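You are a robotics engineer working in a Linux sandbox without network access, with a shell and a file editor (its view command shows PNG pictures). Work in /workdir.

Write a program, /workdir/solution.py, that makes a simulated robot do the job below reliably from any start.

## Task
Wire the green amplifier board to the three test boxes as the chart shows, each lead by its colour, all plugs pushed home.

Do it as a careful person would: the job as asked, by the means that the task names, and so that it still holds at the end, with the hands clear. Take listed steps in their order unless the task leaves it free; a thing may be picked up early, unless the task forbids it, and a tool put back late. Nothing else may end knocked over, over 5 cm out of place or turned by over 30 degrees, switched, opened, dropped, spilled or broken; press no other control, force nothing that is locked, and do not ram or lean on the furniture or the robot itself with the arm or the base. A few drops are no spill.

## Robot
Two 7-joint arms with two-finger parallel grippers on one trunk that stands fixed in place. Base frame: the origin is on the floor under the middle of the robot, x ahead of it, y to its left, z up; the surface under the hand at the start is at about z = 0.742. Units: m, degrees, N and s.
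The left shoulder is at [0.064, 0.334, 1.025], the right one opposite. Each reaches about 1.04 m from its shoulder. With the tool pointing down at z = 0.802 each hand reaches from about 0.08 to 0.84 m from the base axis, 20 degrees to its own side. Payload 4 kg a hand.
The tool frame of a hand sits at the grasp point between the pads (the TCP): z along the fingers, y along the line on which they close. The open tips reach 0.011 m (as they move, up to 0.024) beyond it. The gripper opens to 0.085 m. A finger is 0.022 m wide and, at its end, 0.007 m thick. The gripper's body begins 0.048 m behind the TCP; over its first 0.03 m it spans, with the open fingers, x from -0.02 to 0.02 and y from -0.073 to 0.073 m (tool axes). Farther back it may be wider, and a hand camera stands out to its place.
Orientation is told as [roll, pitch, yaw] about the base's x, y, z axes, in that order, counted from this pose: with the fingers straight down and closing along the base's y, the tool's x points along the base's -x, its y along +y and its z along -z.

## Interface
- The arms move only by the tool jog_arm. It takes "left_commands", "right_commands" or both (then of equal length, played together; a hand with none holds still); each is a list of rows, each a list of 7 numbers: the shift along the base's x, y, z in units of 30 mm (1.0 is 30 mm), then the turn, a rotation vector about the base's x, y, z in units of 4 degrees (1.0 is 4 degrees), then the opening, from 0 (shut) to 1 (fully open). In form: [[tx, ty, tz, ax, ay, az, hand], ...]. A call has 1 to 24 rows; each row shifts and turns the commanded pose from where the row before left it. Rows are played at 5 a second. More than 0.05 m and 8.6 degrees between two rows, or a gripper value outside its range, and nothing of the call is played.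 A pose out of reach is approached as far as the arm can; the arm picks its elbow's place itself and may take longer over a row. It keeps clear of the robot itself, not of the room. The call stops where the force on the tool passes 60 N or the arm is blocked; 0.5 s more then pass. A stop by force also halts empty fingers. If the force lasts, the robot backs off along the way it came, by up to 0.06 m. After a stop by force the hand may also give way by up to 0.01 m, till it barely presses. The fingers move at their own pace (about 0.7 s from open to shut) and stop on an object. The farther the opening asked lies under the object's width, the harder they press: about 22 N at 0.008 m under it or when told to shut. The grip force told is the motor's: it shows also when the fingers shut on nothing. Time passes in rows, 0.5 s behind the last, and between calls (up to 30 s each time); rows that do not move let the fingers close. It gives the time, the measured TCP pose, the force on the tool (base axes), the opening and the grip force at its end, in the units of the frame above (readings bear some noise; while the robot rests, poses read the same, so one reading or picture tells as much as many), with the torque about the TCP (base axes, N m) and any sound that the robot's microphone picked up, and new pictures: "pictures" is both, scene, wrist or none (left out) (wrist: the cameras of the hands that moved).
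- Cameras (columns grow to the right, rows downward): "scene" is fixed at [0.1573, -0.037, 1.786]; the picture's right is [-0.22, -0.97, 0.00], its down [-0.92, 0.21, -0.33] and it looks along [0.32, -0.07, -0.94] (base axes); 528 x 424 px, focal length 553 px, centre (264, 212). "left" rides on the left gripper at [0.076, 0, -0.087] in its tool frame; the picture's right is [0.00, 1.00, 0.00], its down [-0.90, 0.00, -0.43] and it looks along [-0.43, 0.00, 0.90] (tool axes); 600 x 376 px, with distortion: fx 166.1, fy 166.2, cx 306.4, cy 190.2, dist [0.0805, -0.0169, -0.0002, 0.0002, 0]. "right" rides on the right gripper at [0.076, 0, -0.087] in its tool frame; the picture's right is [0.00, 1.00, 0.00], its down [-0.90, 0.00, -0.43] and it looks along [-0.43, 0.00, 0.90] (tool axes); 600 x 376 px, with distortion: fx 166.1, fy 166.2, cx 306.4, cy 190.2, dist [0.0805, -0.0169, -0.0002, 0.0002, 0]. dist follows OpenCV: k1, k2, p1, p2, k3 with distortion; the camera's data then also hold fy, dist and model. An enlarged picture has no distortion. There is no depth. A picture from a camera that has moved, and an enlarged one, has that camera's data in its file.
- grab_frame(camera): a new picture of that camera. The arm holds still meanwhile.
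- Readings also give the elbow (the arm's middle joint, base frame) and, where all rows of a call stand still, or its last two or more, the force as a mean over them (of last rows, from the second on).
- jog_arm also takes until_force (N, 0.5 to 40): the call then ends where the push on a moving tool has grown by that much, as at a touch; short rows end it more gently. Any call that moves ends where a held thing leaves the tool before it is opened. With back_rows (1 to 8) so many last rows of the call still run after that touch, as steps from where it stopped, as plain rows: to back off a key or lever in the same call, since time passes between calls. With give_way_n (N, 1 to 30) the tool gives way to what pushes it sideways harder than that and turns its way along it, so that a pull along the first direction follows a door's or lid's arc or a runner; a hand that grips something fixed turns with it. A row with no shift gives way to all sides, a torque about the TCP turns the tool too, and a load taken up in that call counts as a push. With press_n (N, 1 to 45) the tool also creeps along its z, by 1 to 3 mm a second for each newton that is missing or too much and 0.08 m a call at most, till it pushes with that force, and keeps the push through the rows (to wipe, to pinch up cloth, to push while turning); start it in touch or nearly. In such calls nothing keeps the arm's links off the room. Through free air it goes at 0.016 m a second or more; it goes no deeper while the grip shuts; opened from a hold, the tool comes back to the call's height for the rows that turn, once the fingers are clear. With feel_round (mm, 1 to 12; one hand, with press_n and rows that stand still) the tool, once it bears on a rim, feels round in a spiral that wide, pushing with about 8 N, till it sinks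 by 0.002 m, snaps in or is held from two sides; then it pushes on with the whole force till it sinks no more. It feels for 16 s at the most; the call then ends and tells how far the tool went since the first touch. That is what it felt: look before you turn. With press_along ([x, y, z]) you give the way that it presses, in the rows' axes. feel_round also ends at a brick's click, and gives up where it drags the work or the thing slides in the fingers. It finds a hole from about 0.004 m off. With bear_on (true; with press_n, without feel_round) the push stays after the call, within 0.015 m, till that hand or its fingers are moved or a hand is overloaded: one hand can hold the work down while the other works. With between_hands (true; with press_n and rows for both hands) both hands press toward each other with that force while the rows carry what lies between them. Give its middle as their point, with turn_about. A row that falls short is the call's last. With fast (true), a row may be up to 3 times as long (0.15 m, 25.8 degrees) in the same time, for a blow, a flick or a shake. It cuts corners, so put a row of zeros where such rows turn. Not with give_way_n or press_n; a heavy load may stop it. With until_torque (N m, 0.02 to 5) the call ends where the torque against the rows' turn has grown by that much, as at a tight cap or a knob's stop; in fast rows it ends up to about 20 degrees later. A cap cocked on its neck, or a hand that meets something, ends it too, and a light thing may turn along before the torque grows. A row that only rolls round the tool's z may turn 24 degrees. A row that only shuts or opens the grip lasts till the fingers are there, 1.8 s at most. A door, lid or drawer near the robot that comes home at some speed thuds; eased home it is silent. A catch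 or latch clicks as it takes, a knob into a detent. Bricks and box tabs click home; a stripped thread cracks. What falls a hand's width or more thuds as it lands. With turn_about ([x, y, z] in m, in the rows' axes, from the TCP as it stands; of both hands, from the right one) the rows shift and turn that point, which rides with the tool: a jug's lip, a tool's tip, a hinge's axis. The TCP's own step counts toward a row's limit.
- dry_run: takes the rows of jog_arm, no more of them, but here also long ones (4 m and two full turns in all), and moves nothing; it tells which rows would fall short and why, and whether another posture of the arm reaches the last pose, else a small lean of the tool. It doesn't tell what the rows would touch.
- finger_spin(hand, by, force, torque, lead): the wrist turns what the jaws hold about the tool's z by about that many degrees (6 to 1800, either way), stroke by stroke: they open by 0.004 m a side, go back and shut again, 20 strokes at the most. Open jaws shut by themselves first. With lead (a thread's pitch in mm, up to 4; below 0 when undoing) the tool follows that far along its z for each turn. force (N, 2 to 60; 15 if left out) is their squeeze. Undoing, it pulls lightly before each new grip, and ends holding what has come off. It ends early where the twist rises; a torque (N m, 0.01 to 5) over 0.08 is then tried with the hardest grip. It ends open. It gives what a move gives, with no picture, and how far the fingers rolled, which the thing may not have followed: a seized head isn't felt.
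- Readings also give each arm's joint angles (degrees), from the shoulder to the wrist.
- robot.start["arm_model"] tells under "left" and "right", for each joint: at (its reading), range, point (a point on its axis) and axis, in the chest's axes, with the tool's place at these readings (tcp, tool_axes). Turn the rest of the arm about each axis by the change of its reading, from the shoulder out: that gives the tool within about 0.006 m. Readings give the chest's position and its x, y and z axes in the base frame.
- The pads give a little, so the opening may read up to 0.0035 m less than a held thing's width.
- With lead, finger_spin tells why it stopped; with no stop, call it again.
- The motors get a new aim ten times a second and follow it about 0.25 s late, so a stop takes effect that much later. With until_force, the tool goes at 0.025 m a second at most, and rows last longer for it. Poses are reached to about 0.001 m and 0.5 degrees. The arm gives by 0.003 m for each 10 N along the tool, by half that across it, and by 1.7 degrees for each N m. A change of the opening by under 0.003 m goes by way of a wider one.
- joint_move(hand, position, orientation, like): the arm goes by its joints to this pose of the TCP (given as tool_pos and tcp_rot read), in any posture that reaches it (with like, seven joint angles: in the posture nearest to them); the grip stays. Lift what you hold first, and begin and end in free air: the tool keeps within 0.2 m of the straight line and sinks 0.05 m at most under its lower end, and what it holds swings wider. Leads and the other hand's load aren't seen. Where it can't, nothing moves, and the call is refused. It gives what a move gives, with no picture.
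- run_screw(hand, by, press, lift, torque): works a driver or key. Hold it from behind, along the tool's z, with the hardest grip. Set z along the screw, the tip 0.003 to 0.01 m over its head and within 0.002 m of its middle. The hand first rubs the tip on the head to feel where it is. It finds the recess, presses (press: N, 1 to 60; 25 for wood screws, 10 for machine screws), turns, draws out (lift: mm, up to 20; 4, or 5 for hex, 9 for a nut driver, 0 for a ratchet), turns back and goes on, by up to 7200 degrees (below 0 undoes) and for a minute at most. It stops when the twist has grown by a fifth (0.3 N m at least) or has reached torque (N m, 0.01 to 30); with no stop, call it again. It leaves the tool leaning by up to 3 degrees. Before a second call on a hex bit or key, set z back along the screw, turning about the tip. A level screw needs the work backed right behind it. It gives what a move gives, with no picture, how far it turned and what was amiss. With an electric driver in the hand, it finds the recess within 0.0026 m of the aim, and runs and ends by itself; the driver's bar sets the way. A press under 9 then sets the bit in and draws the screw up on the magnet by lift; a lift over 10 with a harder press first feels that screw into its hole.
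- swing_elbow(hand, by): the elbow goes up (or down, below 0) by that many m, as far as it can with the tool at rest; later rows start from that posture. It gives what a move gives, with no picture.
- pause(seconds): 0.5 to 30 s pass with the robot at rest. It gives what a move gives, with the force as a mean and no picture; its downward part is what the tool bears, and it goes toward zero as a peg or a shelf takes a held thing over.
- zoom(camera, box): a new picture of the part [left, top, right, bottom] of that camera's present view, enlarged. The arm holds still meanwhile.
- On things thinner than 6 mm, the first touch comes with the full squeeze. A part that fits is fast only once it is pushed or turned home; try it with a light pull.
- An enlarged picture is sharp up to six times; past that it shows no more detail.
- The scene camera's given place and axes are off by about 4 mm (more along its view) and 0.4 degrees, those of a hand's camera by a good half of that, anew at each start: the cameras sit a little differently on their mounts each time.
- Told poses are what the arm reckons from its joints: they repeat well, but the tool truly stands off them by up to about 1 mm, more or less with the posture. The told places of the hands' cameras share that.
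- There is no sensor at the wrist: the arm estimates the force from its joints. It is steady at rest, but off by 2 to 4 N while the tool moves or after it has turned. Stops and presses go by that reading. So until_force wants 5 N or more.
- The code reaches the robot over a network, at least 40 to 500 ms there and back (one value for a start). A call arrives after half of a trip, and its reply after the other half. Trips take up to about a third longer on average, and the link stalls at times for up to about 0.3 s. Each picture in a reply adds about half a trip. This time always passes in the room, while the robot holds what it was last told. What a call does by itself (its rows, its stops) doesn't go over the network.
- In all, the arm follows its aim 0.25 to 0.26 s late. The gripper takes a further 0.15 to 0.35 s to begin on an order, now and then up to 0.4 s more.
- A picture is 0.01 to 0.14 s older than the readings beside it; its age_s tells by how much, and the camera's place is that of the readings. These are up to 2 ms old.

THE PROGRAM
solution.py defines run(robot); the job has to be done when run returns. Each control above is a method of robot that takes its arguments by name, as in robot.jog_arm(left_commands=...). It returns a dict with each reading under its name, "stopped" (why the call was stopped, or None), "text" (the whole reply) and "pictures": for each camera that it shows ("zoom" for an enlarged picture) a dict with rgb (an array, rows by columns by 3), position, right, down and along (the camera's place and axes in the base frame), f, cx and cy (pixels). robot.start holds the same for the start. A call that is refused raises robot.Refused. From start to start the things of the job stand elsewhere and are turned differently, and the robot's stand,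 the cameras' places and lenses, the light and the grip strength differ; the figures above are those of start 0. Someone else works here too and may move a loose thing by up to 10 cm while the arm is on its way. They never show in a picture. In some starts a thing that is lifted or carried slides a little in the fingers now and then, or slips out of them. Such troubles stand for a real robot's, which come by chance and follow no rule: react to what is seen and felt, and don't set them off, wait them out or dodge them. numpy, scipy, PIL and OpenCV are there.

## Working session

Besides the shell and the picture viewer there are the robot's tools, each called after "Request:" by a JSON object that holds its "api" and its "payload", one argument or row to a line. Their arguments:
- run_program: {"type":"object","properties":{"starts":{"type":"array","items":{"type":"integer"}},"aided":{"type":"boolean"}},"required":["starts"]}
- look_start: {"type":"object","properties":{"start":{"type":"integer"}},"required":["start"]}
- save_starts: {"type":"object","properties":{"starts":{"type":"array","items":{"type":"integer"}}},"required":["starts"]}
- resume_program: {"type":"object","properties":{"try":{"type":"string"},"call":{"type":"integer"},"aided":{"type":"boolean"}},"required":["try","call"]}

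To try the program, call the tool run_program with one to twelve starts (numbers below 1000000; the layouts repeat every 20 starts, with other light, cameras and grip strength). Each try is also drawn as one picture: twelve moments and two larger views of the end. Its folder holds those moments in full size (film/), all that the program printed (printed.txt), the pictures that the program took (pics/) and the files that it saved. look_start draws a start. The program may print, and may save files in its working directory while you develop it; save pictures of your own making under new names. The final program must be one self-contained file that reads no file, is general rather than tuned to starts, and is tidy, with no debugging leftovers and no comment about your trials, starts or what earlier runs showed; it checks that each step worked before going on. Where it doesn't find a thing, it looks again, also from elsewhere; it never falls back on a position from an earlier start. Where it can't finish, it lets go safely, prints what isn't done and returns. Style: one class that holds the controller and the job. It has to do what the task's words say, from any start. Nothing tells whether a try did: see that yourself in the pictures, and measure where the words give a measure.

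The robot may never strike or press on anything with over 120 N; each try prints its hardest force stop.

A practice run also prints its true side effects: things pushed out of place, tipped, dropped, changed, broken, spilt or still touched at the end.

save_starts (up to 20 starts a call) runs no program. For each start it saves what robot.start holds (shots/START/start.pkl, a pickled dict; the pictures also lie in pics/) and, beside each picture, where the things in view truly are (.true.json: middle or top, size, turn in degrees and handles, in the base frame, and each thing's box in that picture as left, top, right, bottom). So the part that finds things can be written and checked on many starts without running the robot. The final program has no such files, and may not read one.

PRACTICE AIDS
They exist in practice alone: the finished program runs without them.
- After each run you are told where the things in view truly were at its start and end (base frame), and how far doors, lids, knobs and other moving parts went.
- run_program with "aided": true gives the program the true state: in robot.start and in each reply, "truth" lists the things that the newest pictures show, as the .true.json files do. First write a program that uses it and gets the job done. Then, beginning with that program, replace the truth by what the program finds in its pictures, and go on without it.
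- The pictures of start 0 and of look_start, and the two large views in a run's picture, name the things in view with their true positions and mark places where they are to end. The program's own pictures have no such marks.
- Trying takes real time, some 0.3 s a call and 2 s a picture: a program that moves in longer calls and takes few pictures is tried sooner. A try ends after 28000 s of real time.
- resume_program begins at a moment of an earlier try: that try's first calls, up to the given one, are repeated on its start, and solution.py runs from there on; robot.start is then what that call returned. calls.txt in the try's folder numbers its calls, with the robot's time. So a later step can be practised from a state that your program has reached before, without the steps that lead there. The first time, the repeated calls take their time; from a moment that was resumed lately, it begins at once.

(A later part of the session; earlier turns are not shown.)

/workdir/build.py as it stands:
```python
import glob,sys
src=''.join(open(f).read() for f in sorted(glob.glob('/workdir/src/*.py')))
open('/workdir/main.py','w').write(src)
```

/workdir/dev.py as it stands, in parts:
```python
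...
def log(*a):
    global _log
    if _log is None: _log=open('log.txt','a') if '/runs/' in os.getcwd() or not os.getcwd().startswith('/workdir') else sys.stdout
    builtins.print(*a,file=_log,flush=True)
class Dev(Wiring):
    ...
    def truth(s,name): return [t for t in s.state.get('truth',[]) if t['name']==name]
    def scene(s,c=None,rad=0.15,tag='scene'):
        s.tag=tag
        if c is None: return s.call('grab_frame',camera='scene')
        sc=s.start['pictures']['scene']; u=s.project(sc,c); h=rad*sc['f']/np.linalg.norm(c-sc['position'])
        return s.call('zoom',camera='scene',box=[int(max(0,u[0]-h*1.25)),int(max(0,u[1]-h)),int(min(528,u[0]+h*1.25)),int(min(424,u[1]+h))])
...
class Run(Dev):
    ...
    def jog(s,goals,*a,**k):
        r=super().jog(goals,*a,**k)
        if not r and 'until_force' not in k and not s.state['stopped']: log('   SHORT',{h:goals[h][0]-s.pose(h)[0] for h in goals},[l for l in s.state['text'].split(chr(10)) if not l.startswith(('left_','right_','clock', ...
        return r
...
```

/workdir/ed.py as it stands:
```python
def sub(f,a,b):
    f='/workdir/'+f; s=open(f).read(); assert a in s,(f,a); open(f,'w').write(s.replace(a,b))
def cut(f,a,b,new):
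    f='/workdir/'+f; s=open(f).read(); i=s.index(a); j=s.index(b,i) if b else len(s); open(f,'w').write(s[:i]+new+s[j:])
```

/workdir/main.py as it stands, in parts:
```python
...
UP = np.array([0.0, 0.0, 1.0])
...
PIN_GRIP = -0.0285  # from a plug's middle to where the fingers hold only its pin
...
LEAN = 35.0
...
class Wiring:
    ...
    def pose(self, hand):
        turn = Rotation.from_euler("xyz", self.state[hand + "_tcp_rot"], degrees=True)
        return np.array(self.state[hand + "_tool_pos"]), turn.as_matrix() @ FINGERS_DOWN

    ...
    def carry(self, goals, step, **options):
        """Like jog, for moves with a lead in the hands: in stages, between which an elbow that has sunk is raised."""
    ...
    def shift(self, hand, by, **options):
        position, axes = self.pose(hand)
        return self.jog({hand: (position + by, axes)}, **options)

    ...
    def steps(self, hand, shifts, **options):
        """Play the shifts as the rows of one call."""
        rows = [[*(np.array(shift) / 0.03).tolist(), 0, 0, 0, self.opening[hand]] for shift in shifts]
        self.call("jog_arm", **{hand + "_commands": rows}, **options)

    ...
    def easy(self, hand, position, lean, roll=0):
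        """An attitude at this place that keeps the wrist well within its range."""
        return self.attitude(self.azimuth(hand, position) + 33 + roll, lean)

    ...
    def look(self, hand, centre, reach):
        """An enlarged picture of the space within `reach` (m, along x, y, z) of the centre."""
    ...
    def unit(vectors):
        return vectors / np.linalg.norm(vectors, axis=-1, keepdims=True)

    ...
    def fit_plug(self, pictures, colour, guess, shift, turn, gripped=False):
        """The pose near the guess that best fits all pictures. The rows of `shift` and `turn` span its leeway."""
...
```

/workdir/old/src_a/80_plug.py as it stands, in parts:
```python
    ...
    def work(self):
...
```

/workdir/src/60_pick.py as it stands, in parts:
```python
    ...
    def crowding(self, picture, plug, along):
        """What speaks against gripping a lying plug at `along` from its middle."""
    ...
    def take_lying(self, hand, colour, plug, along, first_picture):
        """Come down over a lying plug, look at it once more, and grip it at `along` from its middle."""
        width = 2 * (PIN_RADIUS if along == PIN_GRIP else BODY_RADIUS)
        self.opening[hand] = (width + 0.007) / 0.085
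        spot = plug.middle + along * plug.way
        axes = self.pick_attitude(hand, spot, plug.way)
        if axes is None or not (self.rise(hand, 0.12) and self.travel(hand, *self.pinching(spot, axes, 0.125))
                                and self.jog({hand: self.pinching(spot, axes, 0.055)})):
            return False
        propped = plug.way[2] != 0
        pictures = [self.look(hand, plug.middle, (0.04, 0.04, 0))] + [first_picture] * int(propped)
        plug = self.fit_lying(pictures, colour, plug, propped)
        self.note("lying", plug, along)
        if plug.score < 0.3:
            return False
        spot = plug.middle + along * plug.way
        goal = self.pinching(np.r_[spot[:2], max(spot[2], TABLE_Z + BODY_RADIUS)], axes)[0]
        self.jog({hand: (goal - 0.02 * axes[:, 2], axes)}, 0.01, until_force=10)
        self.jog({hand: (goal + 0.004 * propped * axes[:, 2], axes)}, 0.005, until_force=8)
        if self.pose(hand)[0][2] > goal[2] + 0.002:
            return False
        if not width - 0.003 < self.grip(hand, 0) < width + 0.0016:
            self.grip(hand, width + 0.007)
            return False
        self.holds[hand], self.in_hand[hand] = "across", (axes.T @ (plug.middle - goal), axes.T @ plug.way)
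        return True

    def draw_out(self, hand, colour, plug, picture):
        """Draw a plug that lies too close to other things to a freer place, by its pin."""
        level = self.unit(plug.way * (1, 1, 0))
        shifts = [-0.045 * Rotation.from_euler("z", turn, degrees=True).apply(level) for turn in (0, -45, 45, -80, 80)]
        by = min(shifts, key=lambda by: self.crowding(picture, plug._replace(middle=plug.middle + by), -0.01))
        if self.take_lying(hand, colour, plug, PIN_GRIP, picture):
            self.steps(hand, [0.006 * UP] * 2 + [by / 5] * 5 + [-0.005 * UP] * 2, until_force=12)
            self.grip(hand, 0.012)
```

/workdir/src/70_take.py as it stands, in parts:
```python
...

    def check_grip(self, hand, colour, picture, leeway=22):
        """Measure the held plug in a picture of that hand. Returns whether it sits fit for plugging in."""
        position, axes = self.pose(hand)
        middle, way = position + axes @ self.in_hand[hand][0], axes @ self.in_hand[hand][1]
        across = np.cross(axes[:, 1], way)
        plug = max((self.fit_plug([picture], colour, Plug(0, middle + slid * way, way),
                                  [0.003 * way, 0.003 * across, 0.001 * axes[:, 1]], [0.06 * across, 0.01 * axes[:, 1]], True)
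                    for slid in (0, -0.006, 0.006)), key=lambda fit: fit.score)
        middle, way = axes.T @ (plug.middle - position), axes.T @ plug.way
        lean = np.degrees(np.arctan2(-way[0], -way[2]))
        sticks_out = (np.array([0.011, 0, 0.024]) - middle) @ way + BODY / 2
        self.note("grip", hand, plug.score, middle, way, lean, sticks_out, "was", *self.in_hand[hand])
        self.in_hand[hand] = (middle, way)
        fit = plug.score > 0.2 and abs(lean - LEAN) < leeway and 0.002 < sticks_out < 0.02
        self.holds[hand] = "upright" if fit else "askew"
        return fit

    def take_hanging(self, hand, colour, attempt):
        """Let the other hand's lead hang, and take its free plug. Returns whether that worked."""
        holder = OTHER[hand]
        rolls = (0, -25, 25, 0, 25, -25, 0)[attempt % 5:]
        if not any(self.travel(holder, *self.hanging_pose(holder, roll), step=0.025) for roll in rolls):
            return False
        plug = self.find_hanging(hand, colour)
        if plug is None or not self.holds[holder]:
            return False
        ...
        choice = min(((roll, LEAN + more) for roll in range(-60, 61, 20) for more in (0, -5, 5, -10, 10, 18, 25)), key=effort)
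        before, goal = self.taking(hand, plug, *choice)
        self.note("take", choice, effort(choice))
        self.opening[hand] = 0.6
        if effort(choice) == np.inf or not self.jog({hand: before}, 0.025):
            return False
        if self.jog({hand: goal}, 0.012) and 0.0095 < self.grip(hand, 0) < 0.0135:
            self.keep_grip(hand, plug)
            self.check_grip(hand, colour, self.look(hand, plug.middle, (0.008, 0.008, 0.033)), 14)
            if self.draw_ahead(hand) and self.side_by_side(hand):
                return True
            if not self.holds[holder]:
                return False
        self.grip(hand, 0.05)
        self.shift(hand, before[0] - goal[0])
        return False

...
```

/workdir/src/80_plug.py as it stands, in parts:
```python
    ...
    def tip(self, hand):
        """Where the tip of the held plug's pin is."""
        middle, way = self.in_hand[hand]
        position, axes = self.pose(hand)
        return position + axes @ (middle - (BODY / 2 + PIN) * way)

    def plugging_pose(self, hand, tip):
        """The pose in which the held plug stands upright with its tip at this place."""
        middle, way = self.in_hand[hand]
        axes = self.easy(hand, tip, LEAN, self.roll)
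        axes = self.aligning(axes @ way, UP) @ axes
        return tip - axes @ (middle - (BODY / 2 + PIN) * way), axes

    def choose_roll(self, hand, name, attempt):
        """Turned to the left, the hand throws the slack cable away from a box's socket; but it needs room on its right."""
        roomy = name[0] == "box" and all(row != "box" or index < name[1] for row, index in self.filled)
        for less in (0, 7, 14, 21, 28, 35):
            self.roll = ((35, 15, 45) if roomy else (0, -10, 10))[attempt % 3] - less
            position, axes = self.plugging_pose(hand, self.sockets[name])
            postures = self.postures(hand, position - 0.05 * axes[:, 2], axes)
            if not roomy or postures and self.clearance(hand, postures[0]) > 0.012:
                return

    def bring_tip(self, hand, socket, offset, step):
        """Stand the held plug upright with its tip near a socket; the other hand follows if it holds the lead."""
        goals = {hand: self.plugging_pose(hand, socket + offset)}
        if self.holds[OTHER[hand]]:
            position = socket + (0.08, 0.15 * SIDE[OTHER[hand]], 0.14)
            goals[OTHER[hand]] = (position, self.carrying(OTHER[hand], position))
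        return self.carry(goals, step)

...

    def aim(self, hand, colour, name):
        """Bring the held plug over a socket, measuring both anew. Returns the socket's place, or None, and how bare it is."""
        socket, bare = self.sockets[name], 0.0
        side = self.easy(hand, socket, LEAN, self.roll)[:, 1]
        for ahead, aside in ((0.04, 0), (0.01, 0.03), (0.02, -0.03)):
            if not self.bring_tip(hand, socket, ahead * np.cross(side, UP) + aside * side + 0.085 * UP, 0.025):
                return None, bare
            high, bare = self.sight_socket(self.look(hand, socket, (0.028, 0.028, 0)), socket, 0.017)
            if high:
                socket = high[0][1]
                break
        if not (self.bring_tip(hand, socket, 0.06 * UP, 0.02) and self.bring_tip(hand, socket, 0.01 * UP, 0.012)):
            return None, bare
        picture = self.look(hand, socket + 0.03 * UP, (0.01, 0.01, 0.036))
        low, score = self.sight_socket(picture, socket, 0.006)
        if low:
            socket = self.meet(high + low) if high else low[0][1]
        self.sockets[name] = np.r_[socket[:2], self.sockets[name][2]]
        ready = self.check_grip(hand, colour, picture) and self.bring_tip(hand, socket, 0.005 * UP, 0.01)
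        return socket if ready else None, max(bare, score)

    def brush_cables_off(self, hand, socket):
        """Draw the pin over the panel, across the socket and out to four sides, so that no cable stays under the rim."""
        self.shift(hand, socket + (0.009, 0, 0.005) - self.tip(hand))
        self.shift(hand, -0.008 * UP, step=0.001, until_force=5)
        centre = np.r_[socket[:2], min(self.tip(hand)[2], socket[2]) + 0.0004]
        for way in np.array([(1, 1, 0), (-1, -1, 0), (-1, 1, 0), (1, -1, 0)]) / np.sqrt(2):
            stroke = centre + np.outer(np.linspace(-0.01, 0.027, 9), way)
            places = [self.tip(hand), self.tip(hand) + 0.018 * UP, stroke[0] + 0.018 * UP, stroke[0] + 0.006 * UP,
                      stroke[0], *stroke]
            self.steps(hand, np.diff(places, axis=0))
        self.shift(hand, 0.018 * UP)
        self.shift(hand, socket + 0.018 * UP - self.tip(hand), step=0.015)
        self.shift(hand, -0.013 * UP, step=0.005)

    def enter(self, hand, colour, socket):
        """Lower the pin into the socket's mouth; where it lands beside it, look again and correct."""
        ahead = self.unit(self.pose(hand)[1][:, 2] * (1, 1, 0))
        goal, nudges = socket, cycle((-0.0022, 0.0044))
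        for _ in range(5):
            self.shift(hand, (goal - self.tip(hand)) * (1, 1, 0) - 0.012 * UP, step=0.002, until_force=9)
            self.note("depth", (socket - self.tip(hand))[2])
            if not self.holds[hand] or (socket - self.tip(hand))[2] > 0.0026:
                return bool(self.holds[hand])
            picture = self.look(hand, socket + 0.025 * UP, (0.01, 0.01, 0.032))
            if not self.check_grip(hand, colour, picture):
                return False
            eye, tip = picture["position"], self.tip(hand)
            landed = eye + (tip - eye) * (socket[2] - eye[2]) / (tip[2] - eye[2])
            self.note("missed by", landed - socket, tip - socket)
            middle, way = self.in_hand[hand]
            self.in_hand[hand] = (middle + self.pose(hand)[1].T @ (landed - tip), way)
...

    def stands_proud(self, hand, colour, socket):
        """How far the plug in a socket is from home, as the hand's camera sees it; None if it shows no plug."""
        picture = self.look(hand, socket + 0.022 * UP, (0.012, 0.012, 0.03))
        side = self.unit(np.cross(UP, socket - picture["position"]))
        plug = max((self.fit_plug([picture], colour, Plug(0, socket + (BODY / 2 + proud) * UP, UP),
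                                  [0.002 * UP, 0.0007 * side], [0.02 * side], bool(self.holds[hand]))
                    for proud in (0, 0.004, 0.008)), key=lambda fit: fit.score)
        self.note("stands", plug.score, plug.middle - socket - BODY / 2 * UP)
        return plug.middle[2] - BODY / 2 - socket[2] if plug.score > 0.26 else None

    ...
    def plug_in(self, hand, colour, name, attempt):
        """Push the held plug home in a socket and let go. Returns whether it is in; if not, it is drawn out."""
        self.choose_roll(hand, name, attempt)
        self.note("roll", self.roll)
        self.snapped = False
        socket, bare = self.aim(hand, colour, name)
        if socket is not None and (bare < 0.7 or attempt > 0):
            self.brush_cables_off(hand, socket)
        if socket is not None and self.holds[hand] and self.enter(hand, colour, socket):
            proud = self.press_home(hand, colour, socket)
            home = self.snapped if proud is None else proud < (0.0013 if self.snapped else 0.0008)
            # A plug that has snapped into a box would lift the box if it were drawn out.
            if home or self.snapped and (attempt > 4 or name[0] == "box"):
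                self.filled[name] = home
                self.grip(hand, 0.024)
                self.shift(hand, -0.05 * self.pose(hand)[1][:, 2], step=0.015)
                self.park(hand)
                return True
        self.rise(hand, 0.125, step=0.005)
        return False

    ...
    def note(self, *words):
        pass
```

```bash
cd /workdir; export OMP_NUM_THREADS=1; cat > e1.py <<'EOF'
from ed import *
cut('src/70_take.py','    def check_grip(','    def take_hanging(','''    def check_grip(self, hand, colour, picture, fresh=False):
        """Measure the held plug in a picture of that hand. Returns whether it sits fit for plugging in."""
        position, axes = self.pose(hand)
        middle, way = position + axes @ self.in_hand[hand][0], axes @ self.in_hand[hand][1]
        across = np.cross(axes[:, 1], way)

        def fitted(slid, leeway):
            return self.fit_plug([picture], colour, Plug(0, middle + slid * way, way),
                                 [0.003 * way, 0.003 * leeway * across, 0.001 * axes[:, 1]],
                                 [0.06 * leeway * across, 0.01 * axes[:, 1]], True)

        # One picture tells depth poorly, so a plug that was measured before counts as turned only on clear signs.
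        turned, unturned = max((fitted(slid, 1) for slid in (0, -0.006, 0.006)), key=lambda fit: fit.score), fitted(0, 0.08)
        plug = turned if fresh or turned.score > unturned.score + 0.06 else unturned
        middle, way = axes.T @ (plug.middle - position), axes.T @ plug.way
        lean = np.degrees(np.arctan2(-way[0], -way[2]))
        sticks_out = (np.array([0.011, 0, 0.024]) - middle) @ way + BODY / 2
        self.note("grip", hand, plug.score, middle, way, lean, sticks_out, "was", *self.in_hand[hand], turned.score, unturned.score)
        self.in_hand[hand] = (middle, way)
        fit = plug.score > 0.2 and abs(lean - LEAN) < (14 if fresh else 22) and 0.002 < sticks_out < 0.02
        self.holds[hand] = "upright" if fit else "askew"
        return fit

''')
sub('src/70_take.py','(0.008, 0.008, 0.033)), 14)','(0.008, 0.008, 0.033)), fresh=True)')
cut('src/80_plug.py','    def brush_cables_off(','    def stands_proud(','''    def brush_cables_off(self, hand, socket):
        """Draw the pin just over the panel, past the socket and out to four sides, so that no cable stays under the rim."""
        self.shift(hand, socket + (0.009, 0, 0.005) - self.tip(hand))
        self.shift(hand, -0.008 * UP, step=0.001, until_force=5)
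        touched = self.tip(hand)[2]
        centre = np.r_[socket[:2], touched - 2 * CABLE_RADIUS * (touched > socket[2] + 0.0024) + 0.0008]
        self.shift(hand, 0.015 * UP)
        for way in np.array([(1, 1, 0), (-1, -1, 0), (-1, 1, 0), (1, -1, 0)]) / np.sqrt(2):
            stroke = centre + 0.0045 * np.cross(UP, way) + np.outer(np.linspace(-0.01, 0.027, 9), way)
            places = [self.tip(hand), stroke[0] + 0.018 * UP, stroke[0] + 0.006 * UP, stroke[0], *stroke,
                      stroke[-1] + 0.018 * UP]
            self.steps(hand, np.diff(places, axis=0))
        self.shift(hand, socket + 0.018 * UP - self.tip(hand), step=0.015)

    def enter(self, hand, colour, socket):
        """Lower the pin into the socket's mouth. A small miss along the line of sight can't be seen, so it is felt for."""
        ahead = self.unit(self.pose(hand)[1][:, 2] * (1, 1, 0))
        for nudge in (0, 0.002, -0.002, 0.004, -0.004):
            if not self.bring_tip(hand, socket, nudge * ahead + 0.005 * UP, 0.005):
                return False
            self.shift(hand, (socket + nudge * ahead - self.tip(hand)) * (1, 1, 0) - 0.012 * UP, step=0.002, until_force=9)
            self.note("depth", (socket - self.tip(hand))[2])
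            if not self.holds[hand] or (socket - self.tip(hand))[2] > 0.0026:
                return bool(self.holds[hand])
            self.shift(hand, 0.012 * UP, step=0.004)
            if not self.check_grip(hand, colour, self.look(hand, socket + 0.03 * UP, (0.01, 0.01, 0.036))):
                return False
        return False

''')
sub('src/80_plug.py','''        ready = self.check_grip(hand, colour, picture) and self.bring_tip(hand, socket, 0.005 * UP, 0.01)
        return socket if ready else None, max(bare, score)''','''        return socket if self.check_grip(hand, colour, picture) else None, max(bare, score)''')
sub('src/80_plug.py','''            self.brush_cables_off(hand, socket)
''','''            self.brush_cables_off(hand, socket)
            socket, _ = self.aim(hand, colour, name, ())
''')
sub('src/80_plug.py','''    def aim(self, hand, colour, name):''','''    def aim(self, hand, colour, name, viewpoints=((0.04, 0), (0.01, 0.03), (0.02, -0.03))):''')
EOF
PYTHONPATH=. python3 e1.py; cat ed.py; grep -n "def aim" -A22 src/80_plug.py
```

```text
def sub(f,a,b):
    f='/workdir/'+f; s=open(f).read(); assert a in s,(f,a); open(f,'w').write(s.replace(a,b))
def cut(f,a,b,new):
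    f='/workdir/'+f; s=open(f).read(); i=s.index(a); j=s.index(b,i) if b else len(s); open(f,'w').write(s[:i]+new+s[j:])
47:    def aim(self, hand, colour, name, viewpoints=((0.04, 0), (0.01, 0.03), (0.02, -0.03))):
48-        """Bring the held plug over a socket, measuring both anew. Returns the socket's place, or None, and how bare it is."""
49-        socket, bare = self.sockets[name], 0.0
50-        side = self.easy(hand, socket, LEAN, self.roll)[:, 1]
51-        for ahead, aside in ((0.04, 0), (0.01, 0.03), (0.02, -0.03)):
52-            if not self.bring_tip(hand, socket, ahead * np.cross(side, UP) + aside * side + 0.085 * UP, 0.025):
53-                return None, bare
54-            high, bare = self.sight_socket(self.look(hand, socket, (0.028, 0.028, 0)), socket, 0.017)
55-            if high:
56-                socket = high[0][1]
57-                break
58-        if not (self.bring_tip(hand, socket, 0.06 * UP, 0.02) and self.bring_tip(hand, socket, 0.01 * UP, 0.012)):
59-            return None, bare
60-        picture = self.look(hand, socket + 0.03 * UP, (0.01, 0.01, 0.036))
61-        low, score = self.sight_socket(picture, socket, 0.006)
62-        if low:
63-            socket = self.meet(high + low) if high else low[0][1]
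64-        self.sockets[name] = np.r_[socket[:2], self.sockets[name][2]]
65-        return socket if self.check_grip(hand, colour, picture) else None, max(bare, score)
66-
67-    def brush_cables_off(self, hand, socket):
68-        """Draw the pin just over the panel, past the socket and out to four sides, so that no cable stays under the rim."""
69-        self.shift(hand, socket + (0.009, 0, 0.005) - self.tip(hand))
```

```bash
cd /workdir; export OMP_NUM_THREADS=1; cat > e1.py <<'EOF'
from ed import *
sub('src/80_plug.py','''    def aim(self, hand, colour, name, viewpoints=((0.04, 0), (0.01, 0.03), (0.02, -0.03))):''','''    def aim(self, hand, colour, name):''')
cut('src/80_plug.py','        if socket is not None and (bare < 0.7','            proud = self.press_home','''        if socket is not None and (bare < 0.7 or attempt > 0):
            self.brush_cables_off(hand, socket)
            socket = socket if self.grip_is_fit(hand, colour, socket) else None
        if socket is not None and self.enter(hand, colour, socket):
''')
sub('src/80_plug.py','''            if not self.check_grip(hand, colour, self.look(hand, socket + 0.03 * UP, (0.01, 0.01, 0.036))):
                return False
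        return False
''','''            if not self.grip_is_fit(hand, colour, socket):
                return False
        return False

    def grip_is_fit(self, hand, colour, socket):
        """Whether the hand over a socket still holds its plug fit for plugging in."""
        return bool(self.holds[hand]) and self.check_grip(hand, colour, self.look(hand, socket + 0.03 * UP, (0.01, 0.01, 0.036)))
''')
sub('src/80_plug.py',"self.shift(hand, socket + 0.018 * UP - self.tip(hand), step=0.015)","self.shift(hand, socket + 0.018 * UP - self.tip(hand), step=0.015)\n        self.shift(hand, -0.008 * UP)")
sub('src/80_plug.py','''        roomy = name[0] == "box" and all(row != "box" or index < name[1] for row, index in self.filled)
''','''        roomy = name[0] == "box" and name[1] > 0 and all(row != "box" or index < name[1] for row, index in self.filled)
''')
sub('src/60_pick.py','''        self.jog({hand: (goal - 0.02 * axes[:, 2], axes)}, 0.01, until_force=10)
        self.jog({hand: (goal + 0.004 * propped * axes[:, 2], axes)}, 0.005, until_force=8)
''','''        # Onto a pin the fingers slide from the front, pushing back what lies next to it.
        run_up = 0.025 * (along == PIN_GRIP) * self.unit(plug.way * (1, 1, 0))
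        self.jog({hand: (goal - run_up - 0.02 * axes[:, 2], axes)}, 0.01, until_force=10)
        self.jog({hand: (goal - run_up + 0.004 * propped * axes[:, 2], axes)}, 0.005, until_force=8)
        if run_up.any():
            self.shift(hand, run_up, step=0.005, until_force=8)
''')
sub('src/60_pick.py','''        shifts = [-0.045 * Rotation.from_euler("z", turn, degrees=True).apply(level) for turn in (0, -45, 45, -80, 80)]
        by = min(shifts, key=lambda by: self.crowding(picture, plug._replace(middle=plug.middle + by), -0.01))
''','''        shifts = [-0.05 * Rotation.from_euler("z", turn, degrees=True).apply(level) for turn in (0, -35, 35, -70, 70)]
        by = min(shifts, key=lambda by: self.crowding(picture, plug._replace(middle=plug.middle + by), 0) + 8 * by @ level)
''')
EOF
PYTHONPATH=. python3 e1.py; python3 build.py; cat > solution.py <<'EOF'
import sys; sys.path.insert(0,'/workdir')
from dev import *
class Done(Exception): pass
class R(Run):
    def pose_at(s,socket,off,roll,tilt,board):
        s.roll=roll; p,A=s.plugging_pose('right',socket+off)
        d=s.unit((board-socket)*[1,1,0]); T=Rotation.from_rotvec(tilt*np.cross(UP,d),degrees=True).as_matrix(); tip=socket+off
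        return tip+T@(p-tip),T@A
    def plug_in(s,hand,colour,name,attempt):
        if name[0]=='board': s.bsock=s.sockets[name]; return super().plug_in(hand,colour,name,attempt)
        wait=s.pose('right'); so=s.sockets[name]; s.choose_roll(hand,name,0); r=s.roll
        a=s.unit(s.easy('right',so,LEAN,r)[:,2]*[1,1,0]); V=lambda x,y,z:np.array([x,y,z]); low=V(0,0,.01)
        cur=lambda r:[(0.04*a+V(0,0,.085),r,0),(V(0,0,.06),r,0),(low,r,0)]
        side=V(0.02,-0.09,.02); r0=min(0,r-35)
        routes={'cur':cur(r),'slide':[(side,r0,0),(V(0,0,.018),r,0),(low,r,0)],'slide0':[(side,r0,0),(V(0,0,.018),0,0),(low,0,0)],
          'tilt':[(0.04*a+V(0,0,.085),r,30),(V(0,0,.03),r,35),(V(0,0,.02),r,0),(low,r,0)],
          'cur0':cur(0),'tilt0':[(0.04*a+V(0,0,.085),0,30),(V(0,0,.03),0,35),(V(0,0,.02),0,0),(low,0,0)],
          'far':[(V(0.08,-0.02,.085),r,0),(V(0.08,-0.01,.025),r,0),(V(0,0,.018),r,0),(low,r,0)],
          'near':[(V(-0.04,0.0,.11),r,0),(V(-0.035,0,.06),r,0),(V(0,0,.02),r,0),(low,r,0)],'cur2':cur(r)}
        for k,wps in routes.items():
            ok=all(s.carry({'right':s.pose_at(so,*w,s.bsock)},0.02,until_force=15) for w in wps)
            s.tag=f'R{colour[:3]}_{k}'; Dev.look(s,'right',so+0.03*UP,(0.03,0.03,0.06))
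            s.scene(so+V(-0.03,0,0.03),0.11,f'S{colour[:3]}_{k}')
            T=s.truth(colour+' test lead'); log('ROUTE',colour,k,ok,r,[(np.round(np.array(t['centre'])-so,3),t.get('size')) for t in T])
            s.shift('right',0.07*UP); s.carry({'right':wait},0.025)
            if not s.holds['right']: break
        return super().plug_in(hand,colour,name,attempt)
    def read_chart(s):
        return s.plan
def run(robot):
    w=R(robot); n=int(os.getcwd().split('start')[-1]) if 'start' in os.getcwd() else -1
    T={t['name']:t['centre'] for t in robot.start['truth']}; x=T['red test lead'][0]
    G,B,W,Y=('green',2,3),('blue',3,4),('white',5,5),('yellow',0,2)
    w.plan=min({0.465:[G,W],0.575:[Y,B],0.544:[B,W],0.617:[G,B]}.items(),key=lambda k:abs(k[0]-x))[1]
    w.work()
EOF
```

```text
(no output)
```

Request:
{"api": "run_program", "payload": {
  "starts": [25,37,29,34],
  "aided": true
}}

```text
start 25: the program ran to its end; ended at 1779 s after 997 calls; force stops 0; side effects: pressed on wallx- with the arm or base; picture: runs/023_start25/film.png
truly, at the start (base frame, m): red test lead middle [0.465, -0.31, 0.749]; red plug middle [0.402, -0.235, 0.747], turned -142.0 degrees; red plug middle [0.39, -0.26, 0.747], turned -121.0 degrees; black test lead middle [0.52, 0.203, 0.744]; black plug middle [0.424, 0.216, 0.747], turned 93.0 degrees; black plug middle [0.426, 0.18, 0.747], turned 93.0 degrees; yellow test lead middle [0.492, -0.391, 0.747]; yellow plug middle [0.408, -0.34, 0.748], turned -128.0 degrees; yellow plug middle [0.411, -0.364, 0.749], turned -96.0 degrees; green test lead middle [0.496, 0.025, 0.744]; green plug middle [0.416, 0.078, 0.748], turned 68.0 degrees; green plug middle [0.402, 0.044, 0.748], turned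 68.0 degrees; blue test lead middle [0.706, 0.198, 0.744]; blue plug middle [0.61, 0.192, 0.747], turned 104.0 degrees; blue plug middle [0.619, 0.157, 0.747], turned 104.0 degrees; white test lead middle [0.687, -0.431, 0.744]
truly, at the end (base frame, m): red test lead middle [0.465, -0.31, 0.749]; red plug middle [0.402, -0.235, 0.747], turned -142.0 degrees; red plug middle [0.39, -0.26, 0.747], turned -121.0 degrees; black test lead middle [0.519, 0.203, 0.744]; black plug middle [0.424, 0.216, 0.747], turned 93.0 degrees; black plug middle [0.426, 0.181, 0.747], turned 92.0 degrees; yellow test lead middle [0.492, -0.391, 0.747]; yellow plug middle [0.408, -0.34, 0.748], turned -128.0 degrees; yellow plug middle [0.411, -0.364, 0.749], turned -96.0 degrees; green test lead middle [0.539, 0.153, 0.758]; green plug middle [0.585, 0.154, 0.748], turned 132.0 degrees; green plug middle [0.45, 0.168, 0.751], turned 51.0 degrees; blue test lead middle [0.706, 0.198, 0.744]; blue plug middle [0.61, 0.192, 0.748], turned 104.0 degrees; blue plug middle [0.619, 0.157, 0.747], turned 104.0 degrees; white test lead middle [0.62, -0.124, 0.791]
green False 806.6; white False 1779.1; Not done: the green lead, the white lead

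start 37: the program ran to its end; ended at 847 s after 408 calls; force stops 0; side effects: none; picture: runs/023_start37/film.png
truly, at the start (base frame, m): red test lead middle [0.575, -0.265, 0.744]; red plug middle [0.483, -0.247, 0.747], turned 84.0 degrees; red plug middle [0.48, -0.282, 0.747], turned 84.0 degrees; black test lead middle [0.588, 0.203, 0.749]; black plug middle [0.525, 0.276, 0.747], turned -142.0 degrees; black plug middle [0.511, 0.25, 0.748], turned -115.0 degrees; yellow test lead middle [0.694, -0.277, 0.744]; yellow plug middle [0.6, -0.301, 0.747], turned 115.0 degrees; yellow plug middle [0.616, -0.333, 0.747], turned 115.0 degrees; green test lead middle [0.759, 0.149, 0.744]; green plug middle [0.664, 0.132, 0.747], turned 111.0 degrees; green plug middle [0.677, 0.098, 0.747], turned 111.0 degrees; blue test lead middle [0.636, 0.211, 0.746]; blue plug middle [0.55, 0.199, 0.748], turned 114.0 degrees; blue plug middle [0.541, 0.18, 0.747], turned 105.0 degrees; white test lead middle [0.603, -0.385, 0.744]
truly, at the end (base frame, m): red test lead middle [0.575, -0.265, 0.744]; red plug middle [0.483, -0.247, 0.747], turned 84.0 degrees; red plug middle [0.48, -0.282, 0.747], turned 84.0 degrees; black test lead middle [0.601, 0.186, 0.744]; black plug middle [0.543, 0.262, 0.748], turned 44.0 degrees; black plug middle [0.532, 0.25, 0.748], turned 38.0 degrees; yellow test lead middle [0.665, 0.019, 0.857]; yellow plug middle [0.597, 0.024, 0.789], turned -170.0 degrees; yellow plug middle [0.67, -0.051, 0.809], turned 157.0 degrees; green test lead middle [0.759, 0.149, 0.744]; green plug middle [0.664, 0.132, 0.747], turned 111.0 degrees; green plug middle [0.677, 0.098, 0.747], turned 111.0 degrees; blue test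 lead middle [0.66, -0.114, 0.814]; blue plug middle [0.67, -0.143, 0.809], turned 94.0 degrees; blue plug middle [0.595, -0.09, 0.789], turned 101.0 degrees; white test lead middle [0.603, -0.385, 0.744]
yellow True 404.8; blue True 847.1; All six leads are plugged in.

start 29: the program ran to its end; ended at 845 s after 427 calls; force stops 0; side effects: pressed on wallx- with the arm or base; picture: runs/023_start29/film.png
truly, at the start (base frame, m): red test lead middle [0.544, -0.23, 0.744]; red plug middle [0.448, -0.217, 0.747], turned 93.0 degrees; red plug middle [0.45, -0.253, 0.747], turned 93.0 degrees; black test lead middle [0.579, 0.337, 0.744]; black plug middle [0.489, 0.303, 0.747], turned 121.0 degrees; black plug middle [0.508, 0.272, 0.747], turned 121.0 degrees; yellow test lead middle [0.68, -0.342, 0.745]; yellow plug middle [0.593, -0.297, 0.747], turned 74.0 degrees; yellow plug middle [0.594, -0.316, 0.748], turned 56.0 degrees; green test lead middle [0.479, 0.094, 0.744]; green plug middle [0.392, 0.135, 0.747], turned 75.0 degrees; green plug middle [0.383, 0.101, 0.747], turned 75.0 degrees; blue test lead middle [0.566, 0.093, 0.745]; blue plug middle [0.484, 0.139, 0.747], turned 65.0 degrees; blue plug middle [0.469, 0.106, 0.747], turned 65.0 degrees; white test lead middle [0.617, -0.382, 0.747]
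truly, at the end (base frame, m): red test lead middle [0.544, -0.23, 0.744]; red plug middle [0.448, -0.217, 0.747], turned 93.0 degrees; red plug middle [0.45, -0.253, 0.747], turned 93.0 degrees; black test lead middle [0.579, 0.337, 0.744]; black plug middle [0.489, 0.303, 0.747], turned 121.0 degrees; black plug middle [0.508, 0.272, 0.747], turned 121.0 degrees; yellow test lead middle [0.565, -0.385, 0.745]; yellow plug middle [0.597, -0.281, 0.747], turned 153.0 degrees; yellow plug middle [0.591, -0.319, 0.751], turned -172.0 degrees; green test lead middle [0.479, 0.094, 0.744]; green plug middle [0.392, 0.135, 0.747], turned 75.0 degrees; green plug middle [0.383, 0.101, 0.747], turned 75.0 degrees; blue test lead middle [0.614, -0.077, 0.847]; blue plug middle [0.554, -0.081, 0.789], turned 59.0 degrees; blue plug middle [0.62, -0.149, 0.809], turned 77.0 degrees; white test lead middle [0.628, -0.168, 0.817]
blue True 399.2; white True 842.1; All six leads are plugged in.

start 34: the program ran to its end; ended at 761 s after 350 calls; force stops 0; side effects: none; picture: runs/023_start34/film.png
truly, at the start (base frame, m): red test lead middle [0.617, -0.279, 0.749]; red plug middle [0.522, -0.26, 0.747], turned 91.0 degrees; red plug middle [0.523, -0.296, 0.747], turned 91.0 degrees; black test lead middle [0.742, 0.268, 0.744]; black plug middle [0.648, 0.291, 0.747], turned 87.0 degrees; black plug middle [0.646, 0.255, 0.747], turned 87.0 degrees; yellow test lead middle [0.69, -0.251, 0.744]; yellow plug middle [0.601, -0.288, 0.747], turned 123.0 degrees; yellow plug middle [0.621, -0.318, 0.747], turned 123.0 degrees; green test lead middle [0.628, 0.151, 0.744]; green plug middle [0.531, 0.145, 0.747], turned 108.0 degrees;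 green plug middle [0.542, 0.111, 0.747], turned 108.0 degrees; blue test lead middle [0.718, 0.201, 0.744]; blue plug middle [0.623, 0.217, 0.747], turned 91.0 degrees; blue plug middle [0.624, 0.181, 0.747], turned 91.0 degrees; white test lead middle [0.612, -0.37, 0.744]
truly, at the end (base frame, m): red test lead middle [0.617, -0.279, 0.749]; red plug middle [0.522, -0.26, 0.747], turned 91.0 degrees; red plug middle [0.523, -0.296, 0.747], turned 91.0 degrees; black test lead middle [0.742, 0.268, 0.744]; black plug middle [0.648, 0.291, 0.747], turned 87.0 degrees; black plug middle [0.646, 0.255, 0.747], turned 87.0 degrees; yellow test lead middle [0.69, -0.251, 0.744]; yellow plug middle [0.601, -0.288, 0.747], turned 123.0 degrees; yellow plug middle [0.621, -0.318, 0.747], turned 123.0 degrees; green test lead middle [0.718, -0.045, 0.828]; green plug middle [0.72, -0.089, 0.809], turned 81.0 degrees; green plug middle [0.65, -0.051, 0.789], turned 128.0 degrees; blue test lead middle [0.72, -0.109, 0.828]; blue plug middle [0.72, -0.145, 0.809], turned 79.0 degrees; blue plug middle [0.65, -0.089, 0.789], turned 112.0 degrees; white test lead middle [0.612, -0.37, 0.744]
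green True 423.1; blue True 760.7; All six leads are plugged in.
```

```bash
cd /workdir; for s in 25 37 29 34; do echo "== $s"; grep -E "ROUTE" runs/023_start$s/log.txt | cut -c7-130;  grep -E "STEP|stands |HEARD.*thud" runs/023_start$s/log.txt | grep -v pic| sed 's/NOTE //; s/{.*//' | awk '{printf "%s| ", $0} END{print ""}' | sed 's/STEP //g' | cut -c1-1500; done
```

```text
== 25
white cur True 35 [(array([-0.008,  0.004,  0.036]), None)]
white slide True 35 [(array([-0.012,  0.002,  0.036]), None)]
white slide0 True 35 [(array([-0.007, -0.001,  0.037]), None)]
white tilt False 35 [(array([-0.082,  0.102,  0.171]), None)]
white cur0 False 35 [(array([-0.005,  0.069,  0.072]), None)]
white tilt0 False 35 [(array([-0.007,  0.077,  0.024]), None)]
white far False 35 [(array([-0.006,  0.047,  0.05 ]), None)]
white near False 35 [(array([-0.003,  0.025,  0.074]), None)]
white cur2 False 35 [(array([0.001, 0.011, 0.091]), None)]
white cur False 35 [(array([0.001, 0.021, 0.082]), None)]
white slide False 35 [(array([0.001, 0.023, 0.081]), None)]
white slide0 False 35 [(array([0.003, 0.015, 0.067]), None)]
white tilt False 35 [(array([-0.01 ,  0.044,  0.074]), None)]
white cur0 False 35 [(array([-0.006,  0.063,  0.074]), None)]
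white tilt0 False 35 [(array([-0.006,  0.072,  0.024]), None)]
white far False 35 [(array([-0.011,  0.051,  0.025]), None)]
white near False 35 [(array([-0.039,  0.035,  0.056]), None)]
white cur2 False 35 [(array([-0.012,  0.036,  0.089]), None)]
white cur False 35 [(array([-0.007,  0.071,  0.088]), None)]
white slide False 35 [(array([-0.005,  0.073,  0.099]), None)]
white slide0 False 35 [(array([-0.006,  0.063,  0.101]), None)]
white tilt False 35 [(array([-0.014,  0.083,  0.09 ]), None)]
white cur0 False 35 [(array([-0.005,  0.092,  0.066]), None)]
white tilt0 False 35 [(array([-0.012,  0.064,  0.021]), None)]
white far False 35 [(array([-0.021, -0.027,  0.016]), None)]
white near False 35 [(array([-0.035, -0.079,  0.015]), None)]
white cur2 False 35 [(array([-0.01 , -0.031,  0.039]), None)]
white cur False 35 [(array([0.002, 0.051, 0.101]), None)]
white slide False 35 [(array([-0.013,  0.065,  0.08 ]), None)]
white slide0 False 35 [(array([-0.012,  0.066,  0.082]), None)]
white tilt False 35 [(array([-0.022,  0.102,  0.088]), None)]
white cur0 False 35 [(array([-0.007,  0.101,  0.068]), None)]
white tilt0 False 35 [(array([-0.014,  0.075,  0.029]), None)]
white far False 35 [(array([-0.016, -0.01 ,  0.018]), None)]
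white near False 35 [(array([-0.027, -0.055,  0.011]), None)]
white cur2 False 35 [(array([-0.012, -0.019,  0.032]), None)]
white cur False 35 [(array([-0.019,  0.042,  0.059]), None)]
white slide False 35 [(array([-0.011,  0.031,  0.061]), None)]
white slide0 False 35 [(array([-0.009,  0.03 ,  0.067]), None)]
white tilt False 35 [(array([-0.019,  0.053,  0.054]), None)]
white cur0 False 35 [(array([-0.007,  0.081,  0.055]), None)]
white tilt0 False 35 [(array([-0.006,  0.068,  0.027]), None)]
white far False 35 [(array([-0.017,  0.01 ,  0.019]), None)]
white near False 35 [(array([-0.022,  0.002,  0.027]), None)]
white cur2 False 35 [(array([-0.022,  0.026,  0.059]), None)]
white cur False 35 [(array([-0.015,  0.072,  0.062]), None)]
white slide False 35 [(array([-0.014,  0.072,  0.062]), None)]
white slide0 False 35 [(array([-0.012,  0.063,  0.081]), None)]
white tilt False 35 [(array([-0.024,  0.091,  0.085]), None)]
white cur0 False 35 [(array([-0.008,  0.098,  0.064]), None)]
white tilt0 False 35 [(array([-0.013,  0.071,  0.024]), None)]
white far False 35 [(array([-0.03 ,  0.003,  0.03 ]), None)]
white near False 35 [(array([-0.03 , -0.024,  0.029]), None)]
white cur2 False 35 [(array([-0.026, -0.013,  0.038]), None)]
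white cur False 35 [(array([-0.021,  0.051,  0.062]), None)]
white slide False 35 [(array([-0.016,  0.042,  0.057]), None)]
white slide0 False 35 [(array([-0.013,  0.039,  0.049]), None)]
white tilt False 35 [(array([-0.018,  0.052,  0.052]), None)]
white cur0 False 35 [(array([-0.005,  0.071,  0.046]), None)]
white tilt0 False 35 [(array([-0.008,  0.025,  0.038]), None)]
white far False 35 [(array([-0.003, -0.011,  0.123]), None)]
white near False 35 [(array([-0.006,  0.016,  0.106]), None)]
white cur2 False 35 [(array([-0.005,  0.031,  0.101]), None)]
   HEARD thud| [85] green take False | [105] green take True | [111] green let go True | [128] green take True | [160] stands 0.2735 [-0.0001 -0.0007  0.0152]| [161] green board False | [173] green board False | [182] green let go True | [199] green take True | [235] stands 0.3817 [ 0.0001 -0.0012  0.0134]| [236] green board False | [284] green board False | [329] green board False | [371] green board False | [397] stands 0.3953 [-0.     -0.0003  0.0159]| [398] green board False | [454] white take True | [458] white let go True | [479] white take True | [495] stands 0.2561 [ 0.      0.     -0.0017]| [499] white board True | [581] white box False | [648] white box False | [715] white box False | [782] white box False | [849] white box False | [916] white box False | [984] white box False | 
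== 37
yellow cur True 35 [(array([-0.006,  0.067,  0.073]), None)]
yellow slide True 35 [(array([-0.006,  0.067,  0.074]), None)]
yellow slide0 True 35 [(array([-0.001,  0.064,  0.07 ]), None)]
yellow tilt True 35 [(array([-0.007,  0.07 ,  0.073]), None)]
yellow cur0 True 35 [(array([-0.002,  0.067,  0.07 ]), None)]
yellow tilt0 True 35 [(array([-0.002,  0.067,  0.07 ]), None)]
yellow far True 35 [(array([-0.008,  0.072,  0.072]), None)]
yellow near True 35 [(array([-0.008,  0.072,  0.073]), None)]
yellow cur2 True 35 [(array([-0.008,  0.071,  0.072]), None)]
blue cur True 35 [(array([-0.01 ,  0.03 ,  0.029]), None)]
blue slide True 35 [(array([-0.011,  0.021,  0.036]), None)]
blue slide0 True 35 [(array([-0.009,  0.018,  0.036]), None)]
blue tilt True 35 [(array([-0.004,  0.035,  0.038]), None)]
blue cur0 True 35 [(array([-0.005,  0.03 ,  0.032]), None)]
blue tilt0 True 35 [(array([-0.001,  0.034,  0.038]), None)]
blue far True 35 [(array([-0.005,  0.033,  0.037]), None)]
blue near True 35 [(array([-0.005,  0.031,  0.037]), None)]
blue cur2 True 35 [(array([-0.005,  0.032,  0.036]), None)]
[58] yellow take True | [64] yellow let go True | [80] yellow take True | [95] stands 0.4597 [ 0.     -0.0003  0.0001]| [99] yellow board True | [193] stands 0.4045 [-0.0002 -0.     -0.0012]| [197] yellow box True | [251] blue take True |    HEARD thud| [255] blue let go True | [268] blue take True | [282] stands 0.4758 [-0.     -0.0002  0.0004]| [286] blue board True | [404] stands 0.4026 [-0.      0.     -0.0012]| [408] blue box True | 
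== 29
blue cur True 35 [(array([-0.01 ,  0.068,  0.054]), None)]
blue slide True 35 [(array([-0.01 ,  0.067,  0.054]), None)]
blue slide0 True 35 [(array([-0.005,  0.062,  0.048]), None)]
blue tilt True 35 [(array([-0.01 ,  0.068,  0.054]), None)]
blue cur0 True 35 [(array([-0.004,  0.062,  0.047]), None)]
blue tilt0 False 35 [(array([-0.007,  0.068,  0.064]), None)]
blue far False 35 [(array([-0.049,  0.06 ,  0.152]), None)]
blue near False 35 [(array([-0.042,  0.059,  0.144]), None)]
blue cur2 False 35 [(array([-0.041,  0.081,  0.138]), None)]
white cur True 21 [(array([-0.008,  0.013,  0.038]), None)]
white slide True 21 [(array([-0.015, -0.002,  0.035]), None)]
white slide0 True 21 [(array([-0.013, -0.002,  0.034]), None)]
white tilt False 21 [(array([-0.034,  0.066,  0.135]), None)]
white cur0 True 21 [(array([-0.05 ,  0.047,  0.013]), None)]
white tilt0 False 21 [(array([-0.039,  0.125,  0.186]), None)]
white far True 21 [(array([ 0.009, -0.014,  0.012]), None)]
white near True 21 [(array([-0.023, -0.013,  0.008]), None)]
white cur2 True 21 [(array([0.003, 0.013, 0.025]), None)]
[61] blue take True | [65] blue let go True | [80] blue take True | [102] stands 0.5038 [-0.     -0.0001  0.0002]| [106] blue board True | [206] stands 0.4306 [ 0.0001 -0.      0.0005]| [210] blue box True | [222] white take False | [222] white take False | [230] white take False | [265] white take True | [269] white let go True | [282] white take True | [295] stands 0.3086 [-0.     -0.0002 -0.0019]| [299] white board True | [395] stands 0.3226 [ 0.     -0.     -0.0002]| [399] white box True | 
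== 34
green cur True 35 [(array([-0.001,  0.034,  0.039]), None)]
green slide True 35 [(array([-0.   ,  0.032,  0.039]), None)]
green slide0 True 35 [(array([0.002, 0.035, 0.039]), None)]
green tilt True 35 [(array([-0.001,  0.035,  0.039]), None)]
green cur0 True 35 [(array([0.002, 0.035, 0.039]), None)]
green tilt0 True 35 [(array([0.002, 0.035, 0.039]), None)]
green far True 35 [(array([-0.   ,  0.031,  0.039]), None)]
green near True 35 [(array([-0.   ,  0.033,  0.039]), None)]
green cur2 True 35 [(array([-0.   ,  0.032,  0.039]), None)]
blue cur True 35 [(array([0.   , 0.034, 0.039]), None)]
blue slide True 35 [(array([-0.004,  0.024,  0.037]), None)]
blue slide0 True 35 [(array([-0.002,  0.02 ,  0.037]), None)]
blue tilt True 35 [(array([0.001, 0.034, 0.039]), None)]
blue cur0 True 35 [(array([0.003, 0.031, 0.039]), None)]
blue tilt0 True 35 [(array([0.004, 0.035, 0.039]), None)]
blue far True 35 [(array([-0.005,  0.029,  0.03 ]), None)]
blue near True 35 [(array([-0.005,  0.029,  0.031]), None)]
blue cur2 True 35 [(array([-0.005,  0.029,  0.031]), None)]
[51] green take True | [55] green let go True | [68] green take True | [82] stands 0.4499 [ 0.      0.     -0.0002]| [86] green board True | [181] stands 0.3767 [ 0.0006 -0.     -0.0013]| [185] green box True | [210] blue take True | [214] blue let go True | [227] blue take True | [244] stands 0.4716 [ 0.      0.0003 -0.0002]| [248] blue board True | [346] stands 0.3427 [-0.0001  0.     -0.0013]| [350] blue box True | 
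```

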